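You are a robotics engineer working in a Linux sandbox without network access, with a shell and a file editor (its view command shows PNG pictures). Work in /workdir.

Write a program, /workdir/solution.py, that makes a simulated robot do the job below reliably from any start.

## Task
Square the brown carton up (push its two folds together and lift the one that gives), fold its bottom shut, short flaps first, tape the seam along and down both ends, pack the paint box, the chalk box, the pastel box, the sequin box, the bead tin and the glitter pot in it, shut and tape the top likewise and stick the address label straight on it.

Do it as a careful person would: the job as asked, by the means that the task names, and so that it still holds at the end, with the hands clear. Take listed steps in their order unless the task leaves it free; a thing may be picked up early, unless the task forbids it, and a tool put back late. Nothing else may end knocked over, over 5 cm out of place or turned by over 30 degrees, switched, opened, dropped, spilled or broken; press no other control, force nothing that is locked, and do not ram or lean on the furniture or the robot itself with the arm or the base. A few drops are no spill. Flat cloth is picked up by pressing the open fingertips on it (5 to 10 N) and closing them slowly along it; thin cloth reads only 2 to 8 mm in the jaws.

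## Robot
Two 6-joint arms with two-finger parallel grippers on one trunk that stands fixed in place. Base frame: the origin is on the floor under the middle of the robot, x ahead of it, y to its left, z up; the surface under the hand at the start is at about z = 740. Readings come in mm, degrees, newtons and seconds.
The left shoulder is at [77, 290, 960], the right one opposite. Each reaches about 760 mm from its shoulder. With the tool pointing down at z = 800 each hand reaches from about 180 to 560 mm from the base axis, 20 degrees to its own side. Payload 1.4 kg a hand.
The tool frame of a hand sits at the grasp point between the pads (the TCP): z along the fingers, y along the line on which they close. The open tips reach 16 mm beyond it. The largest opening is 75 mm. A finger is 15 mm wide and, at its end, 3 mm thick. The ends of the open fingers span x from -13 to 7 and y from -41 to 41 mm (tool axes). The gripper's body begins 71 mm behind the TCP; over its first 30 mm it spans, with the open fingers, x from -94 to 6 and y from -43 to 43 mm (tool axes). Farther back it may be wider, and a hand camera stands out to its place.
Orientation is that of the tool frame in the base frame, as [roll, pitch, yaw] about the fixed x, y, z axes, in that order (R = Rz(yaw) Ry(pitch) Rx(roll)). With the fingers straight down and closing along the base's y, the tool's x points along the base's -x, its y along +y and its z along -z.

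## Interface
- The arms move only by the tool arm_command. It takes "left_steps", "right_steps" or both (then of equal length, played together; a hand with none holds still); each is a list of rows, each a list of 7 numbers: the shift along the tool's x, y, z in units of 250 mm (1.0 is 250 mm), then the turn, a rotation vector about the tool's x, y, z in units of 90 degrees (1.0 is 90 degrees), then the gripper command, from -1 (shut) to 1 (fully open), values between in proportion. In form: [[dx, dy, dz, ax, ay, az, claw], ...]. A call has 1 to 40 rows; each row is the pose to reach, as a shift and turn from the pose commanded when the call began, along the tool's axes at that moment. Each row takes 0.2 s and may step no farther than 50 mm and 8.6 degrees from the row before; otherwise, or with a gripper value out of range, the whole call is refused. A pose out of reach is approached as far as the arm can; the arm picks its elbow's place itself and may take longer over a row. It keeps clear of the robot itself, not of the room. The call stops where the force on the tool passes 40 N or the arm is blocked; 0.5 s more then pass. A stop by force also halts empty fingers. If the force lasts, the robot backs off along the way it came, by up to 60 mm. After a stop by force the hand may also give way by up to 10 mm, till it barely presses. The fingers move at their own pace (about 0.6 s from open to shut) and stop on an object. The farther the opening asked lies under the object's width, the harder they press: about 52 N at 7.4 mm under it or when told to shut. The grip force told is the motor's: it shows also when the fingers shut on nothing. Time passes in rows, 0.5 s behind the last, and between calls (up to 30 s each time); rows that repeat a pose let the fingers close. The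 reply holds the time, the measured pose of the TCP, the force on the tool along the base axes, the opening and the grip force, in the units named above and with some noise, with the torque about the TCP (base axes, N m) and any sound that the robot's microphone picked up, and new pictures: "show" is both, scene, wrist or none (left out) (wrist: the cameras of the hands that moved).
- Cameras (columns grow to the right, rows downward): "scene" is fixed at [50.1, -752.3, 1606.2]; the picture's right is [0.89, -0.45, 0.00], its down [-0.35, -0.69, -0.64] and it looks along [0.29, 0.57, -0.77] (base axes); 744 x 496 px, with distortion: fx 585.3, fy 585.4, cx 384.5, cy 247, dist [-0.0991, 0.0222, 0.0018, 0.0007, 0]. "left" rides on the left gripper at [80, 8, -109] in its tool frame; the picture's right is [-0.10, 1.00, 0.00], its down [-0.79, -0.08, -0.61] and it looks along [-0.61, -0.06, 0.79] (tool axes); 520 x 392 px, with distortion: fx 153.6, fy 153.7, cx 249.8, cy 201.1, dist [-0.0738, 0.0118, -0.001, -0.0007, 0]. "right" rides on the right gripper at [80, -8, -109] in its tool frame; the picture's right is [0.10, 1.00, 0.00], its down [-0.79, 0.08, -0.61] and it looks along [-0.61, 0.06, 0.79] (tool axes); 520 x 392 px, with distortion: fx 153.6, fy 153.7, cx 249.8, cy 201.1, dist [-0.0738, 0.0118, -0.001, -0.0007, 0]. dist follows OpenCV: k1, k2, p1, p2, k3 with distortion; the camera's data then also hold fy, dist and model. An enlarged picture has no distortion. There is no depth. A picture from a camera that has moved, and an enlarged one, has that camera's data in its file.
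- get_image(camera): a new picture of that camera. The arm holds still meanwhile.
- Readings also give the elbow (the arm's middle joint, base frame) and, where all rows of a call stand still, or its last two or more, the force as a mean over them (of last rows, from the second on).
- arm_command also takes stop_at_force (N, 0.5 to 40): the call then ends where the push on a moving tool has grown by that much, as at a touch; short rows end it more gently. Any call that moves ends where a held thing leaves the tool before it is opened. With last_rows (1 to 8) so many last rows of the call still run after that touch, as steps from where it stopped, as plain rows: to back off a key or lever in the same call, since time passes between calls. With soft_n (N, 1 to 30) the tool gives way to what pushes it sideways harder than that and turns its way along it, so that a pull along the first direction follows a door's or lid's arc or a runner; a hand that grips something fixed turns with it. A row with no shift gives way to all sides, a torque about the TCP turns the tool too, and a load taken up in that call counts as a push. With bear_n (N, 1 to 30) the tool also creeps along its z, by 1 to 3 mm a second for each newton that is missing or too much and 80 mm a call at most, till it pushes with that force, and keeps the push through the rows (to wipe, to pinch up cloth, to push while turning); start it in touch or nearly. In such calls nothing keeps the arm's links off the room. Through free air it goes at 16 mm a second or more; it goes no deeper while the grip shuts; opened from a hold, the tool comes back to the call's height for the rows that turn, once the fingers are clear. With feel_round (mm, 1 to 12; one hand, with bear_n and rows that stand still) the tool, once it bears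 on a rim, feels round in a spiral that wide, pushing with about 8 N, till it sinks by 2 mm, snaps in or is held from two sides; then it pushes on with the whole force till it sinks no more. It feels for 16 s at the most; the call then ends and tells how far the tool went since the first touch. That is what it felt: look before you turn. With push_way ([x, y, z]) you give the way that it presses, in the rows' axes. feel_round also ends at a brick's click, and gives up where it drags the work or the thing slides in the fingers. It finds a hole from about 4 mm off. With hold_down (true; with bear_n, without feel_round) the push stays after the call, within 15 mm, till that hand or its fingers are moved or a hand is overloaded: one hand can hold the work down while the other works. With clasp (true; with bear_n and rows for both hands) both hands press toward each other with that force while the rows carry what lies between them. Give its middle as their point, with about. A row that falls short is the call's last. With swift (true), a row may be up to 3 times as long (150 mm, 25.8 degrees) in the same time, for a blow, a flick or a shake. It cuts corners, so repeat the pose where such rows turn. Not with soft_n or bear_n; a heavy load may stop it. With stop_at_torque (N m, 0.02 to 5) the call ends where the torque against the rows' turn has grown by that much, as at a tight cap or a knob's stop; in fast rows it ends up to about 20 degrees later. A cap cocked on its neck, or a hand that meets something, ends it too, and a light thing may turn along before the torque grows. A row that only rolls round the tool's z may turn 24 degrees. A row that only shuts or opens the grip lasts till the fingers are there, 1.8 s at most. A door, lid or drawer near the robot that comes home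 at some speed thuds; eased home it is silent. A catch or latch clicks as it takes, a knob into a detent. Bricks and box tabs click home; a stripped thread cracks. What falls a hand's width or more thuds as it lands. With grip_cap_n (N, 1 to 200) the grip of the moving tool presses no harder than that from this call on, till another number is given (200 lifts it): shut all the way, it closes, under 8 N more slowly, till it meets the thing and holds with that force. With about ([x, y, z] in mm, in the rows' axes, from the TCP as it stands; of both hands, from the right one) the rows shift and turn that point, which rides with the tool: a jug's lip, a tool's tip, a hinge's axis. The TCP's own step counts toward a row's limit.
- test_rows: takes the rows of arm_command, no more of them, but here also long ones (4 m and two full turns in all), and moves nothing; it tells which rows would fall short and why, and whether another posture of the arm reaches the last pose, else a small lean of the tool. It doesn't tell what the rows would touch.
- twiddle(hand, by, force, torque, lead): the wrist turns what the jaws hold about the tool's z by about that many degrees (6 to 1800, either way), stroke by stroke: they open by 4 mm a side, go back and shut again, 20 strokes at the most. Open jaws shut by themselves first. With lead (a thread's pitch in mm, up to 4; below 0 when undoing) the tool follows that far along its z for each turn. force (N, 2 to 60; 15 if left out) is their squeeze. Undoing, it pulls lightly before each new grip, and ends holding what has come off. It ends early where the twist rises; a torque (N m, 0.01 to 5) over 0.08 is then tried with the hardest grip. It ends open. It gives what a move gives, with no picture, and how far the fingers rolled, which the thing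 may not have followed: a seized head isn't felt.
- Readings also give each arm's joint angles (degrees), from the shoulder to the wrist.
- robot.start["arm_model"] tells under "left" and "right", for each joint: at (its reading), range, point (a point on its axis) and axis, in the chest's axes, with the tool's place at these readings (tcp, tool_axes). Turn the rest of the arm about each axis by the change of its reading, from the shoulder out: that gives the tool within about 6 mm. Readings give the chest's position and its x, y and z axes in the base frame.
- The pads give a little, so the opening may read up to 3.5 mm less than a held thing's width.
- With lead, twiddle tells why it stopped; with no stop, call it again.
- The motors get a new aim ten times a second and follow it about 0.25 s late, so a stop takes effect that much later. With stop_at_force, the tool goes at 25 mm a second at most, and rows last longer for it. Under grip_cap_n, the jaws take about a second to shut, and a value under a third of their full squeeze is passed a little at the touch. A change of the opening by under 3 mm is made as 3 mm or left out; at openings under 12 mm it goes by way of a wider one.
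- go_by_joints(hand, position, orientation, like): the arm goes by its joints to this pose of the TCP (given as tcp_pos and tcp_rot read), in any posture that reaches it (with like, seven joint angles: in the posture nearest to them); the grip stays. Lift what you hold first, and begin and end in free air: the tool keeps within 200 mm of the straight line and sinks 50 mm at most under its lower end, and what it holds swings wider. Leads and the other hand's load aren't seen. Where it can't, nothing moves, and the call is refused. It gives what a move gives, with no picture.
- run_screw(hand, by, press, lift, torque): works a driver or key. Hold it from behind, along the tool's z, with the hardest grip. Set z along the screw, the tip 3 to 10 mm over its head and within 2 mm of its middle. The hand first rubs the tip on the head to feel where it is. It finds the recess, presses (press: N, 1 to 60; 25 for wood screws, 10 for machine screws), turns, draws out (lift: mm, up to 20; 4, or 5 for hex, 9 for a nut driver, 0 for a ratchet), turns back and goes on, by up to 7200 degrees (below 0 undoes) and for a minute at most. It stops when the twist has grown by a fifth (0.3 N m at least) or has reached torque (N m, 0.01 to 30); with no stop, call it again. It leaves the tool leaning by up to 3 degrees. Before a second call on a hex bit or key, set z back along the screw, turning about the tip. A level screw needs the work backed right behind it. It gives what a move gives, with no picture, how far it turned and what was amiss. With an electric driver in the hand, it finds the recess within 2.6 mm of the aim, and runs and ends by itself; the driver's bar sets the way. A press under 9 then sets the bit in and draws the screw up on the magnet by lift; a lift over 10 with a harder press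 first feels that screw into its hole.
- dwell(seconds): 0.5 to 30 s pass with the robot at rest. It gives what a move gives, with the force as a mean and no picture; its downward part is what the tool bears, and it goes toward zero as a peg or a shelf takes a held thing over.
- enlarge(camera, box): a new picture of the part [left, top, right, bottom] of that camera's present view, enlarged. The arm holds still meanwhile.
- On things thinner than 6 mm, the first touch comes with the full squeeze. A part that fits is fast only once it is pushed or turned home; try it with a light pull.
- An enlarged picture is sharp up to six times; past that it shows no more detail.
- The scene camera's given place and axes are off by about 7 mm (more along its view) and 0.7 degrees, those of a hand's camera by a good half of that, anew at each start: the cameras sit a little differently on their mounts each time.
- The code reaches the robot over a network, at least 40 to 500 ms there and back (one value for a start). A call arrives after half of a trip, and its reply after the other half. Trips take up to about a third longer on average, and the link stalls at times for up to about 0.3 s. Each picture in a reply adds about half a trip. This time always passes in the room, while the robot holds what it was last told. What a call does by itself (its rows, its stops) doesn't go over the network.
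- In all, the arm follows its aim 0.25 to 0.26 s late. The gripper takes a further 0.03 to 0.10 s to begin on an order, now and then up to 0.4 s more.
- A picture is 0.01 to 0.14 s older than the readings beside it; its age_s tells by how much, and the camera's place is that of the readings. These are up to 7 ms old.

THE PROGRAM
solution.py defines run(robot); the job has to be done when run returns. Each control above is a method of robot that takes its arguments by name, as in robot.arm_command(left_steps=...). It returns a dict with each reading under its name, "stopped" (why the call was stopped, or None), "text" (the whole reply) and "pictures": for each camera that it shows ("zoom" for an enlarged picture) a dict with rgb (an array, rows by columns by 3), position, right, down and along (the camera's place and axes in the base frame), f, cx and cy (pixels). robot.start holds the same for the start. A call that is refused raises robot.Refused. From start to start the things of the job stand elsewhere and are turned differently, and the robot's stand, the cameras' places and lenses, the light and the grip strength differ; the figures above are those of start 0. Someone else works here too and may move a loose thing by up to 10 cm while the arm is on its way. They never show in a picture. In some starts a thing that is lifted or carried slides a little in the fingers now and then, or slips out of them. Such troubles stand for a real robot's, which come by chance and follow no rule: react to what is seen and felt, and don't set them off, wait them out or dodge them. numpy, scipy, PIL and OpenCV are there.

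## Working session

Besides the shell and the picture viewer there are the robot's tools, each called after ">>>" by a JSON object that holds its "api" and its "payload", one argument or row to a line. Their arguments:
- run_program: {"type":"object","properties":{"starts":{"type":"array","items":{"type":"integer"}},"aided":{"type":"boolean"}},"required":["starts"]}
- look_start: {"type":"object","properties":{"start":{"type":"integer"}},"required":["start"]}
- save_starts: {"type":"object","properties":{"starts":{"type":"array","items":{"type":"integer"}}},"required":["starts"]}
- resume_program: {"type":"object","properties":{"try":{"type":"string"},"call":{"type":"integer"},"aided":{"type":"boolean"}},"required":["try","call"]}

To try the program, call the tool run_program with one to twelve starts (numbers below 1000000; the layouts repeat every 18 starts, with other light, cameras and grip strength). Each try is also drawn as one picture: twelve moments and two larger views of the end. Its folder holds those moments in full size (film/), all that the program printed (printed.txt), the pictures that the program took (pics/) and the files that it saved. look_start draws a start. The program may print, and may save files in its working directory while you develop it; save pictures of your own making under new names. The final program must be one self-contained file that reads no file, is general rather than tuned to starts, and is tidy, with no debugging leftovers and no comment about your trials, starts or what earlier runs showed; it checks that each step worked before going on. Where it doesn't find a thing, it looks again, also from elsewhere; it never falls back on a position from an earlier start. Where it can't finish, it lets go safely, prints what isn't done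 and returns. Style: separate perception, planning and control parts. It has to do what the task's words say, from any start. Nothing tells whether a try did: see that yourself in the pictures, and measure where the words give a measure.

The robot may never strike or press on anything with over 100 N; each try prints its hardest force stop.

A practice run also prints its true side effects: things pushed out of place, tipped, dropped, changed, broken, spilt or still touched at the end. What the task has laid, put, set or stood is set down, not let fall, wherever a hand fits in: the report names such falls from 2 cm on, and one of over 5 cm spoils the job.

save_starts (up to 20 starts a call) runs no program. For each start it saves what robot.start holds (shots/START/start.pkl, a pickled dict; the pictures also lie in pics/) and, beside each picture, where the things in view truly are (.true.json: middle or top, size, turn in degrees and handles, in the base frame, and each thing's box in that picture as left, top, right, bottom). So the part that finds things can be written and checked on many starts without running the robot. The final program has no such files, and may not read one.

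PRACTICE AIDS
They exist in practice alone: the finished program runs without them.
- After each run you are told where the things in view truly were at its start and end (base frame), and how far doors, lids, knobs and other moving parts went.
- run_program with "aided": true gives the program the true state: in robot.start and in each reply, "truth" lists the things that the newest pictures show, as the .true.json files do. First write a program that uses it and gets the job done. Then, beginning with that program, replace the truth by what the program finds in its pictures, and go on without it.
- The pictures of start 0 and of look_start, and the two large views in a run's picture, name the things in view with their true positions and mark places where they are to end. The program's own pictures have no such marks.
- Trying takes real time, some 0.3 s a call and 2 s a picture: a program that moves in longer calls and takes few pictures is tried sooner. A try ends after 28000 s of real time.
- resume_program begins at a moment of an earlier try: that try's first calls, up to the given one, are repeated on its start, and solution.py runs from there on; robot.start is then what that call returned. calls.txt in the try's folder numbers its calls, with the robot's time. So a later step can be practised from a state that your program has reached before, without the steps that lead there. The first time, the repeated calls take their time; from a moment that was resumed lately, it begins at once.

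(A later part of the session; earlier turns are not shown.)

View /workdir/tmp/a.png

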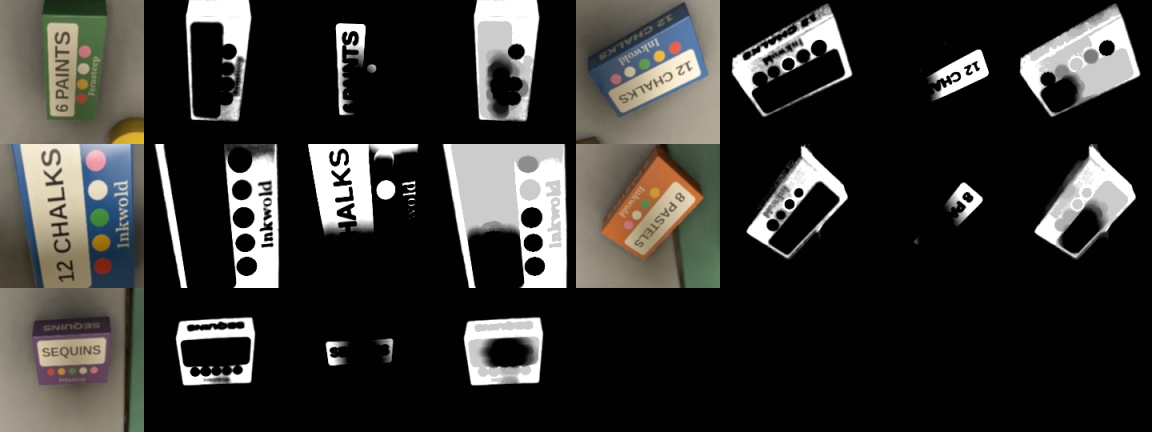

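```bash
cd /workdir; ls; wc -l m/*.py; cat mk; cat L
```

```text
L
__pycache__
b
build.sh
dev.py
dry.py
dry2.py
ed.py
embed.py
exp
id
ideal.py
m
mk
mont.py
opt.py
pics
py
runs
shots
show
solution.py
src
start0
t.py
tmp
tools.py
   165 m/a_geo.py
   155 m/b_body.py
   141 m/c_things.py
   502 m/d_see.py
   186 m/e_plan.py
   330 m/e_plan2.py
   161 m/f_control.py
   233 m/g_job.py
   488 m/h_job.py
  2361 total
#!/bin/bash
# ./mk [extra.py ...]   env: R=run:state  U=until  VB=1
cd /workdir; cat m/*.py dev.py "$@" > solution.py
[ -n "$U" ] && echo "UNTIL = $U" >> solution.py
[ -n "$VB" ] && echo "VERBOSE = True" >> solution.py
[ -n "$R" ] && python3 - "$R" <<'P'
import sys,pickle,zlib,base64,glob
t,k=sys.argv[1].split(':'); t,s=(t+'.*').split('.')[:2]; d=glob.glob(f'/workdir/runs/{int(t):03d}_start{s}')[0]
n,b=pickle.load(open(d+'/states.pkl','rb'))[k]
open('/workdir/solution.py','a').write('\nRESUME=(%d,%r)\n'%(n,base64.b64encode(zlib.compress(b)).decode()))
print('resume',d.split('/')[-1],n)
P
python3 -m py_compile solution.py; [ -n "$D" ] && { python3 dry2.py $D 2>&1 | cut -c1-200 | tail -${N:-12}; }; date +%T
#!/bin/bash
# ./L [pattern-to-start] : dev.txt of the last run(s)
cd /workdir; d=$(ls -d runs/* | tail -1); [ -n "$RUN" ] && d=$(ls -d runs/$RUN*|head -1); echo $d
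if [ -n "$1" ]; then sed -n "/$1/,\$p" $d/dev.txt; else cat $d/dev.txt; fi | sed 's/\. / /g; s/\.\]/]/g; s/  */ /g; s/\[ /[/g' | cut -c1-${W:-170} | head -${N:-70}
```

```bash
cd /workdir; cat m/d_see.py
```

```text
# ==================================================================================================== perception
def camera_pose(picture):
    return pose(picture['position'], aim(picture['along'], picture['right']))


def camera_matrix(picture):
    return np.array([[picture['f'], 0, picture['cx']], [0, picture.get('fy', picture['f']), picture['cy']], [0, 0, 1.0]])


class Lens:
    """A hand camera's mount and optics, and the tint that white has in it."""

    def __init__(self, picture, tool):
        self.mount, self.matrix = inv(tool) @ camera_pose(picture), camera_matrix(picture)
        self.distortion = np.asarray(picture.get('dist', np.zeros(5)), float)
        self.size, self.white = np.array(np.shape(picture['rgb'])[1::-1], float), np.zeros(2)

    def box_around(self, points):
        """The part of the picture that holds these points of the tool frame."""
        rays = apply_each(inv(self.mount), points)
        rays = np.clip(rays / np.maximum(rays[:, 2:], 1), -2, 2) * (1, 1, 0) + EZ
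        pixels = cv2.projectPoints(rays, np.zeros(3), np.zeros(3), self.matrix, self.distortion)[0][:, 0]
        half = self.size / 2 * np.clip((np.ptp(pixels, axis=0) / self.size).max(), 1 / 6, 1)
        middle = np.clip((pixels.min(0) + pixels.max(0)) / 2, half, self.size - half)
        return [int(round(v)) for v in (*(middle - half), *(middle + half))]


class View:
    """An enlarged picture with its camera's true pose. `screens` are balls around the robot's parts that may hide things."""

    def __init__(self, picture, hand, lens, calibration, screens):
        self.rgb, self.matrix, self.hand = np.asarray(picture['rgb'], np.uint8), camera_matrix(picture), hand
        self.mount, self.white, self.screens = lens.mount, lens.white, screens
        self.q = inverse(hand, camera_pose(picture) @ inv(lens.mount))[0]
        self.sag = Calibration.sag(hand, self.q)
        self.pose = calibration.tool(hand, self.q, self.sag) @ calibration.mounts[hand] @ self.mount

    def project(self, points, camera=None):
        camera = self.pose if camera is None else camera
        local = (points - place_of(camera)) @ camera[:3, :3]
        return local[..., :2] / np.maximum(local[..., 2:], 5) * self.matrix.diagonal()[:2] + self.matrix[:2, 2]

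    def on_plane(self, pixels, plane, camera=None):
        """Where the rays of these pixels meet the x-y plane of a frame."""
        camera = self.pose if camera is None else camera
        xy = (np.asarray(pixels, float) - self.matrix[:2, 2]) / self.matrix.diagonal()[:2]
        rays, normal = rotate(camera, vec(xy[..., 0], xy[..., 1], 1)), plane[:3, 2]
        return place_of(camera) + rays * ((place_of(plane) - place_of(camera)) @ normal / (rays @ normal))[..., None]

    def flattened(self, image, plane, low, high, step=1.0):
        """The image as it lies on the x-y plane of a frame; columns go along x."""
        x, y = np.meshgrid(np.arange(low[0], high[0], step), np.arange(low[1], high[1], step))
        pixels = self.project(apply(plane, vec(x, y, 0))).astype(np.float32)
        return cv2.remap(image, pixels, None, cv2.INTER_LINEAR)

    def paint(self, canvas, solids, value, scale=1.0):
        """Fills the outlines of convex solids, each given by its corners."""
        for corners in solids:
            fill(canvas, self.fixed_point(corners, scale), value)
        return canvas

    def fixed_point(self, points, scale):
        return np.clip(((self.project(points) + 0.5) * scale - 0.5) * 16, -1e5, 1e5).round().astype(np.int32)

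    def in_sight(self, hiders=()):
        """1 where neither the robot nor one of these solids stands in the picture, else 0."""
        plate = TRUNK_BOXES[0]
        edge = np.linspace(-1, 1, 9)[:, None] * plate.half[1] * EY
        slabs = [Box(shifted(plate.frame, d), plate.half * (1, 1 / 8, 1) + 6).corners() for d in edge]
        balls = [centre + radius * BALL for centres, radii in self.screens for centre, radius in zip(centres, radii + 2)]
        ahead = [solid for solid in slabs + balls + list(hiders) if (apply_each(inv(self.pose), solid)[:, 2] > 5).all()]
        return self.paint(np.ones(self.rgb.shape[:2], np.float32), ahead, 0)


BALL = unit(np.array([p for p in itertools.product((-1, 0, 1), repeat=3) if any(p)], float))


def fill(canvas, pixels, value):
    cv2.fillConvexPoly(canvas, cv2.convexHull(pixels), value, shift=4)


def blurred(image, sigma):
    return cv2.GaussianBlur(image, (0, 0), sigma)


class Evidence:
    """A picture's say on where a thing is: above 0 in pixels that look like it, below in those that do not."""

    def __init__(self, view, image, hiders=(), scale=0.5):
        self.view, self.scale, seen = view, scale, view.in_sight(hiders)
        self.image, self.seen = (cv2.resize(layer, None, fx=scale, fy=scale, interpolation=cv2.INTER_AREA)
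                                 for layer in (image.astype(np.float32) * seen, seen))

    def area(self, solids):
        """The pixels that one shape would cover in a picture without borders."""
        pixels = [self.view.fixed_point(corners[0], 0.25) for corners in solids]
        low = np.concatenate(pixels).min(0)
        canvas = np.zeros(np.minimum((np.concatenate(pixels).max(0) - low)[::-1] // 16 + 2, 1500), np.uint8)
        for outline in pixels:
            fill(canvas, outline - low, 1)
        return 16.0 * np.count_nonzero(canvas)

    def sums(self, solids, image=None):
        """The evidence within each of a stack of shapes; a shape is a list of convex solids."""
        image = (self.image if image is None else image).ravel()
        pixels = [self.view.fixed_point(corners, self.scale) for corners in solids]
        canvas, sums = np.zeros_like(self.image), []
        for shape in zip(*pixels):
            canvas.fill(0)
            for outline in shape:
                fill(canvas, outline, 1)
            sums.append(canvas.ravel() @ image)
        return np.array(sums) / self.scale ** 2


def covering(evidences, shape):
    """The merit of parameters: the evidence that their shape covers."""
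    def merit(tried):
        solids = shape(tried)
        return sum(e.sums(solids) for e in evidences)
    return merit


def likeliest(tried, merits, apart, most):
    """The best of the tried parameters, no two of them with their first two closer than `apart`."""
    chosen = []
    for candidate in tried[np.argsort(-merits)]:
        if all(norm(candidate[:2] - other[:2]) >= apart for other in chosen):
            chosen.append(candidate)
            if len(chosen) == most:
                break
    return chosen


# ---------------------------------------------------------------------------------- the sheet and the calibration
def brighter_than_around(view, sigma):
    """Stands out at the rim of white paper, whatever is printed on it."""
    paper = cv2.morphologyEx(blurred(view.rgb[..., 2].astype(np.float32), 0.8), cv2.MORPH_CLOSE, np.ones((31, 31) if sigma > 4 else (5, 5)))
    light = np.log(paper + 20)
    return np.clip((light - blurred(light, sigma)) / 0.06, -1, 1)


def find_sheet(view):
    """The sheet's frame as this view has it, and the share of its outline that was seen."""
    levels = [(Evidence(view, brighter_than_around(view, sigma), scale=scale), spread) for sigma, scale, spread in (
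        (14, 0.25, (15, 15, 12, 3, 4, 2.5)), (6, 0.5, (6, 5, 5, 2, 2, 1)), (2.5, 1, (1.5, 1, 1, 0.5, 0.5, 0.2)))]

    def plane(p):
        middle = pose(SHEET_HEIGHT / 2 * EY)
        return sheet_plane(p[..., 0], p[..., 1], 0) @ middle @ pose(p[..., 2:3] * EY, from_rotvec(p[..., 3:])) @ inv(middle)

    def shape(p):
        return [sheet_corners(plane(p))]

    def refined(p):
        for evidence, spread in levels:
            p, _ = search(covering([evidence], shape), p, spread, 11, 96)
        corners = view.project(sheet_corners(plane(p)))
        rim = np.concatenate([np.linspace(corners[k - 1], corners[k], 20) for k in range(4)])
        inward = 2.5 * unit(corners.mean(0) - rim)
        inner, outer = (cv2.remap(evidence.image, (rim + d)[None].astype(np.float32), None, cv2.INTER_LINEAR) for d in (inward, -inward))
        return plane(p), float(np.mean(inner - outer > 0.5))

    places = np.array([(x, y, up, 0, 0, 0) for x in range(440, 800, 25) for y in range(-320, 220, 20) for up in (-30, 0, 30)], float)
    found = []
    for place in likeliest(places, levels[0][0].sums(shape(places)), 35, 8):
        found.append(refined(place))
        if found[-1][1] > 0.9:
            break
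    return max(found, key=lambda f: f[1])


class SheetPrint:
    """The print on the sheet, taken from one view, as a target that other views are measured against."""
    PATCH, BORDER = 22, 70

    def __init__(self, view, plane):
        self.low = vec(-SHEET_WIDTH / 2, 0) - self.BORDER
        self.high = vec(SHEET_WIDTH / 2, SHEET_HEIGHT) + self.BORDER
        self.image, seen = self.flat(view, plane)
        inside = np.zeros(self.image.shape, np.uint8)
        inside[self.BORDER + self.PATCH:-self.BORDER - self.PATCH, self.BORDER + self.PATCH:-self.BORDER - self.PATCH] = 1
        self.spots = cv2.goodFeaturesToTrack(self.image, 70, 0.03, 24, mask=inside & seen, blockSize=25)[:, 0].astype(int)

    def flat(self, view, plane):
        grey = cv2.cvtColor(view.rgb, cv2.COLOR_RGB2GRAY).astype(np.float32)
        image, seen = (view.flattened(layer, plane, self.low, self.high) for layer in (grey, view.in_sight()))
        return blurred(image, 1.5), cv2.erode((seen > 0.99).astype(np.uint8), np.ones((2 * self.PATCH + 1,) * 2))

    def shifts(self, view, plane, reach):
        """For the spots that the view shows: their numbers, and their places on the plane."""
        (image, seen), r, found = self.flat(view, plane), self.PATCH, []
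        for k, (x, y) in enumerate(self.spots):
            area = image[y - r - reach:y + r + reach + 1, x - r - reach:x + r + reach + 1]
            match = cv2.matchTemplate(area, self.image[y - r:y + r + 1, x - r:x + r + 1], cv2.TM_CCOEFF_NORMED)
            _, best, _, (i, j) = cv2.minMaxLoc(match)
            if best > 0.85 and 0 < min(i, j) and max(i, j) < 2 * reach and seen[y + j - reach, x + i - reach]:
                found.append((k, x + i - reach + summit(match[j, i - 1:i + 2]), y + j - reach + summit(match[j - 1:j + 2, i])))
        found = np.reshape(found, (-1, 3))
        return found[:, 0].astype(int), vec(*(found[:, 1:] + self.low).T, 0)

    def sighting(self, view, plane):
        """Points of the sheet with the pixels at which the view shows them, or None."""
        for reach, tolerance in ((self.BORDER - 5, 5.0), (8, 1.5)):
            numbers, places = self.shifts(view, plane, reach)
            if len(numbers) < 10:
                return None
            points, pixels = vec(*(self.spots[numbers] + self.low).T, 0), view.project(apply(plane, places))
            _, agree = cv2.findHomography(points[:, :2], places[:, :2], cv2.RANSAC, tolerance)
            if agree is None or agree.sum() < 10:
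                return None
            points, pixels = points[agree[:, 0] > 0], pixels[agree[:, 0] > 0]
            moved = least_squares(lambda p: (view.project(apply(plane @ pose(p[:3], from_rotvec(p[3:])), points)) - pixels).ravel(), np.zeros(6)).x
            plane = plane @ pose(moved[:3], from_rotvec(moved[3:]))
        return view, points, pixels


def summit(three):
    """Where a parabola through three values peaks, from the middle one."""
    return 0.5 * (three[0] - three[2]) / min(three[0] - 2 * three[1] + three[2], -1e-9)


def calibrate(sightings, plane):
    """The robot's errors and the sheet's frame that explain all sightings best, and the error left, in pixels."""
    sheet_spread = vec(60, 60, 10, 0.15, 0.5)  # x, y, yaw, lean, z
    print_spread = np.full(8, 0.7)  # how far the print's corners may be off
    play = np.tile(vec(0.06, 0.04, 0.04, 0.08, 0.12, 0.15), len(sightings))  # of the joints, from view to view
    spreads = [Calibration.SPREAD, sheet_spread, print_spread, play]
    start = vec(*place_of(plane)[:2], heading(-plane[:3, 2]), SHEET_LEAN, SHEET_FOOT)
    views = [view for view, _, _ in sightings]
    q, sag, hands = (np.array([getattr(view, name) for view in views]) for name in ('q', 'sag', 'hand'))
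    mounts = np.array([view.mount for view in views])

    def parts(x):
        errors, sheet, stretch, slips = np.split(x * np.concatenate(spreads), np.cumsum([len(s) for s in spreads[:-1]]))
        return Calibration(errors), sheet_plane(*(start + sheet)), np.pad(stretch.reshape(4, 2), ((0, 0), (0, 1))), slips.reshape(-1, 6)

    def misses(x):
        calibration, sheet, stretch, slips = parts(x)
        cameras, out = np.zeros(mounts.shape), []
        for hand in HANDS:
            own = hands == hand
            cameras[own] = calibration.tool(hand, q[own], (sag + slips)[own]) @ calibration.mounts[hand] @ mounts[own]
        for (view, points, pixels), camera in zip(sightings, cameras):
            u, v = points[:, :1] / SHEET_WIDTH + 0.5, points[:, 1:2] / SHEET_HEIGHT
            true = points + np.hstack([(1 - u) * (1 - v), u * (1 - v), u * v, (1 - u) * v]) @ stretch
            out.append(view.project(apply_each(sheet, true), camera) - pixels)
        return np.concatenate(out).ravel()

    x = least_squares(lambda x: np.r_[misses(x) / 0.5, x], np.zeros(sum(map(len, spreads))), method='lm', ftol=1e-4).x
    return (*parts(x)[:2], float(np.sqrt(np.mean(misses(x) ** 2))))


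def paper_white(sightings):
    """The tint of the sheet's paper in these sightings."""
    paper = []
    for view, _, pixels in sightings:
        inside = np.zeros(view.rgb.shape[:2], np.uint8)
        fill(inside, (16 * pixels).astype(np.int32), 1)
        paper.append(view.rgb[(inside > 0) & (view.rgb.max(-1) < 253)])
    paper = np.concatenate(paper).astype(np.float32)
    return np.median(tint_of(paper[paper.sum(-1) >= np.percentile(paper.sum(-1), 60)]), 0)


# --------------------------------------------------------------------------------------------------------- colours
CARDBOARD, TAPE_ROLL, RED = (0.2, -0.37), (0.38, -0.76), (0.92, -0.1)


def tint_of(rgb):
    """Red and blue against green, whatever the brightness."""
    logs = np.log(rgb + 8)
    return logs[..., ::2] - logs[..., 1:2]


class Colours:
    """What the pixels of a view look like; each answer runs from -1 (no) to 1 (yes)."""

    def __init__(self, view):
        rgb = blurred(view.rgb.astype(np.float32), 0.8)
        self.tint, self.light = tint_of(rgb) - view.white.astype(np.float32), rgb.mean(-1)
        self.grey = np.clip((0.11 - norm(self.tint - np.float32((0, 0.02)))) / 0.03, -1, 1)
        greys = self.light[(self.grey > 0) & (self.light > 0.55 * np.median(self.light))]
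        self.table_light = np.percentile(greys, 50) if greys.size > 500 else np.median(self.light)

    def like(self, tint, palest=0.4, deepest=3.0, degrees=14):
        x, y = np.float32(tint) / np.dot(tint, tint)
        along, across = self.tint[..., 0] * x + self.tint[..., 1] * y, np.abs(self.tint[..., 1] * x - self.tint[..., 0] * y)
        margins = [(along - palest) / 0.15, (deepest - along) / 0.15, (np.radians(degrees) * along - across) / 0.05, (self.light - 22) / 6]
        return np.clip(np.minimum.reduce(margins), -1, 1)

    def cardboard(self):
        return self.like(CARDBOARD, 0.58, 1.75, 12)

    def white(self):
        return np.minimum(np.clip((0.3 - norm(self.tint)) / 0.05, -1, 1), np.clip((self.light / self.table_light - 1.25) / 0.08, -1, 1))

    def dark(self):
        return np.minimum(np.clip((0.12 - self.tint[..., 0]) / 0.05, -1, 1), np.clip((0.5 - self.light / self.table_light) / 0.1, -1, 1))

    def table(self):
        return np.minimum.reduce([self.grey, -self.white(), -self.dark()])


def lying(p, height=0.0):
    return level_pose(p[..., 0], p[..., 1], TABLE + height, p[..., 2])


def flat_place(frame):
    return vec(*place_of(frame)[:2], yaw_of(frame))


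Found = namedtuple('Found', 'value agreement shown')  # agreement with the pictures, -1 to 1; share of the shape in them


def locate(views, terms, starts, spread, hiders=(), sweeps=(), pull=0.0):
    """The parameters that fit the views best, searched for near the likeliest of `starts`.

    Each term is a function that marks pixels of a view, and one that gives the shape which should cover them.
    `sweeps` names parameters with all the values to try for them; `pull` holds parameters near those of the first start.
    """
    starts, spread = np.atleast_2d(starts).astype(float), np.asarray(spread, float)
    images = [[marks(view) for view in views] for marks, _ in terms]
    rough, fine = ([[Evidence(view, image, hiders, scale) for view, image in zip(views, some)] for some in images] for scale in (0.25, 0.75))

    def merit_by(evidences):
        merits = [covering(some, shape) for some, (_, shape) in zip(evidences, terms)]
        return lambda tried: sum(merit(tried) for merit in merits) - (pull * np.abs(tried - starts[0])).sum(-1)

    merit = merit_by(rough)
    best, _ = max((search(merit, start, spread, 9, 96) for start in likeliest(starts, merit(starts), 30, 3)), key=lambda f: f[1])
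    for share in (0.6, 0.3) if sweeps else ():
        for index, values in sweeps:
            tried = np.tile(best, (len(values) + 1, 1))
            tried[1:, index] = values
            best = tried[np.argmax(merit(tried))]
        best, _ = search(merit, best, share * spread, 7, 96)
    best, _ = search(merit_by(fine), best, spread / 5, 8, 64)
    solids = terms[0][1](best[None])
    agreed, shown = (sum(e.sums(solids, getattr(e, layer))[0] for e in fine[0]) for layer in ('image', 'seen'))
    return Found(best, float(agreed / max(shown, 1)), float(shown / max(sum(e.area(solids) for e in fine[0]), 1)))


def closed(image, view, millimetres):
    """The image with its dark gaps filled, up to about this size at a hand's distance."""
    size = int(millimetres * view.matrix[0, 0] / 300) // 2 * 2 + 3
    return cv2.morphologyEx(image.astype(np.float32), cv2.MORPH_CLOSE, cv2.getStructuringElement(cv2.MORPH_ELLIPSE, (size, size)))


def sweep_over(xs, ys, yaws, *rest):
    return np.array(list(itertools.product(xs, ys, yaws, *rest)), float)


# ---------------------------------------------------------------------------------------------- finding the things
AROUND = range(-100, 101, 25)  # how far from its last place a thing is looked for


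def corners_of(boxes):
    return [box.corners() for box in boxes]


def cardboard_in(view):
    return Colours(view).cardboard()


def find_tube(views, guess=None, hiders=()):
    """The carton as it lies. Without a guess it is taken to be flat."""
    terms = [(cardboard_in, lambda p: corners_of(Tube(lying(p), p[..., 3]).boxes()))]
    if guess is None:
        starts, spread = sweep_over(range(200, 580, 35), range(-200, 230, 35), (-24, -8, 8, 24), (2,)), (20, 20, 6, 0.01)
    else:
        starts = np.r_[flat_place(guess.frame), 0] + sweep_over(AROUND, AROUND, (-15, 0, 15), (2, 30, 60, 90, 120))
        spread = (14, 14, 6, 10)
    found = locate(views, terms, starts, spread, hiders)
    return found._replace(value=Tube(lying(found.value), abs(found.value[3])))


def find_carton(views, guess, hiders=()):
    """The standing carton and its upper flaps, near a guess."""
    def carton(p):
        return Carton(lying(p), guess.middle, p[..., 3:])

    starts = np.r_[flat_place(guess.frame), guess.flaps] + sweep_over(AROUND, AROUND, (-20, 0, 20), *[(0,)] * 4)
    sweeps = [(3 + k, range(-30, 95, 6)) for k in range(4)]
    found = locate(views, [(cardboard_in, lambda p: corners_of(carton(p).boxes()))], starts, (12, 12, 6, 5, 5, 5, 5), hiders, sweeps,
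                   vec(0, 0, 0, 4, 4, 4, 4))
    flaps = found.value[3:]
    return found._replace(value=Carton(lying(found.value), guess.middle, np.where(np.abs(flaps) < 14, 0, flaps)))


def find_good(views, good, guess=None, reach=0.0, hiders=()):
    """The frame of one of the goods: anywhere on the table's left, or within reach of a guess."""
    def its_look(view):
        colours = Colours(view)
        own = colours.like(good.tint, 0.35)
        return np.maximum(own, np.minimum(closed(np.maximum(own, colours.white()), view, 12), 0.6))

    def shape(p):
        return [good.solid(lying(p))]

    def shares(evidences):
        """The mean evidence on each place, and in a ring around it."""
        discs = [[drum(lying(places), good.size[0] / 2 + more, 0, good.size[2])] for more in (0, 25)]
        marked, seen = (np.diff([sum(e.sums(disc, getattr(e, layer)) for e in evidences) for disc in discs], axis=0, prepend=0)
                        for layer in ('image', 'seen'))
        return marked / (seen + 300)

    def fit(place):
        starts = place + sweep_over((-12, 0, 12), (-12, 0, 12), (0,) if good.round else range(0, 180, 15))
        found = locate(views, [(its_look, shape)], starts, (7, 7, 10), hiders)
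        solids = shape(found.value[None])
        coloured = sum(e.sums(solids)[0] for e in own) / max(sum(e.sums(solids, e.seen)[0] for e in own), 1)
        return Found(lying(found.value), min(found.agreement, 4 * coloured), found.shown)

    places = sweep_over(range(150, 800, 15), range(-150, 600, 15), (0,))
    if guess is not None:
        places = flat_place(guess) * (1, 1, 0) + sweep_over(*[np.arange(-reach, reach + 1, 12)] * 2, (0,))
    colours = [Colours(view) for view in views]
    own, table = ([Evidence(view, np.maximum(marks(c), 0), hiders, 0.25) for view, c in zip(views, colours)]
                  for marks in (lambda c: c.like(good.tint, 0.55), Colours.table))
    merits = np.subtract(*shares(own)) * (shares(table)[1] + 0.05)
    fits = [fit(place) for place in likeliest(places, merits, 50, 2 if guess is None else 1)]
    return max(fits, key=lambda found: found.agreement * min(found.shown, 0.5))


def find_gun(views, guess=None, hiders=()):
    """The frame of the tape gun as it lies: roughly from its roll and its handle, then from its red parts alone."""
    def frame(p):
        return lying(p, GUN_LYING) @ inv(ROLL)

    def red(view):
        return closed(Colours(view).like(RED, 0.45, 2, 25), view, 1)

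    def red_parts(p):
        return [drum(frame(p) @ HUB, HUB_RADIUS, 0, 0.1), Box.spanning(frame(p), *HANDLE).corners()]

    def coloured(view):
        return closed(np.maximum(Colours(view).like(TAPE_ROLL, 0.72, 2, 16), red(view)), view, 3)

    def coloured_parts(p):
        return [drum(frame(p) @ ROLL, ROLL_RADIUS, -TAPE_WIDTH / 2, TAPE_WIDTH / 2), red_parts(p)[1]]

    if guess is None:
        starts = sweep_over(range(250, 700, 25), range(-650, -150, 25), range(-45, 120, 15))
    else:
        starts = flat_place(guess @ ROLL) + sweep_over(range(-120, 121, 20), range(-120, 121, 20), range(-45, 46, 15))
    rough = locate(views, [(coloured, coloured_parts), (red, red_parts)], starts, (12, 12, 8), hiders)
    found = locate(views, [(red, red_parts)], rough.value, (5, 5, 3), hiders)
    return found._replace(value=frame(found.value))


def find_grip(view, tool, guess):
    """Where the tool holds the gun's handle (see gun_grip), from the rim of the roll's red hub; None if that does not show."""
    red = cv2.morphologyEx((Colours(view).like(RED, 0.35, 2, 22) > 0).astype(np.uint8), cv2.MORPH_CLOSE, np.ones((3, 3)))

    def misses(p, rim):
        hub = tool @ inv(gun_grip(guess + (*p[:3], 0))) @ HUB @ pose(p[3] * EY)
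        return np.r_[norm(apply(inv(hub), view.on_plane(rim, hub))[:, :2]) - HUB_RADIUS, p / (20, 20, 10, 4)]

    for contour in cv2.findContours(red, cv2.RETR_EXTERNAL, cv2.CHAIN_APPROX_NONE)[0]:
        hull, rim = cv2.convexHull(contour), contour[::4, 0].astype(float)
        rim = rim[[cv2.pointPolygonTest(hull, tuple(point), True) < 1.5 for point in rim]]
        rim = rim[np.all((rim > 2) & (rim < vec(*red.shape[::-1]) - 3), -1)]
        if len(rim) > 40:
            fit = least_squares(misses, np.zeros(4), loss='soft_l1', f_scale=0.3, args=(rim,))
            if np.percentile(np.abs(fit.fun), 70) < 0.6 and np.all(np.abs(fit.x) < (30, 20, 25, 8)):
                return guess + (*fit.x[:3], 0)
    return None


def label_white(view):
    return closed(Colours(view).white(), view, 14)


def find_label(views, guess=None, hiders=()):
    """The frame of the label on its feeder."""
    def frame(p):
        return lying(p, FEEDER_HEIGHT)

    def both(p):
        return [label_corners(frame(p)), feeder_box(frame(p)).corners()]

    if guess is None:
        starts = sweep_over(range(500, 860, 20), range(-650, -180, 20), range(-40, 41, 20))
    else:
        starts = flat_place(guess) * (1, 1, 0) + sweep_over(range(-120, 121, 15), range(-120, 121, 15), range(-45, 46, 15))
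    terms = [(label_white, lambda p: both(p)[:1]), (lambda view: 0.6 * np.maximum(Colours(view).dark(), np.minimum(label_white(view), 0)), both)]
    found = locate(views, terms, starts, (10, 10, 8), hiders)
    return found._replace(value=frame(found.value))


def find_label_over_carton(views, guess, droop):
    """The frame of the label, flat or drooping by about this angle, with the carton behind it."""
    def paper(view):
        colours = Colours(view)
        pale = np.clip((0.2 - norm(colours.tint)) / 0.05, -1, 1)
        return closed(np.minimum(pale, np.clip((colours.light / np.percentile(colours.light, 90) - 0.6) / 0.1, -1, 1)), view, 14)

    def frame(p):
        return guess @ level_pose(p[..., 0], p[..., 1], 0, p[..., 2])

    found = locate(views, [(paper, lambda p: label_thirds(frame(p), p[..., 3:]))], (0, 0, 0, droop, droop), (8, 8, 5, 0.01 + droop / 3, 0.01 + droop / 3))
    return found._replace(value=frame(found.value))
```

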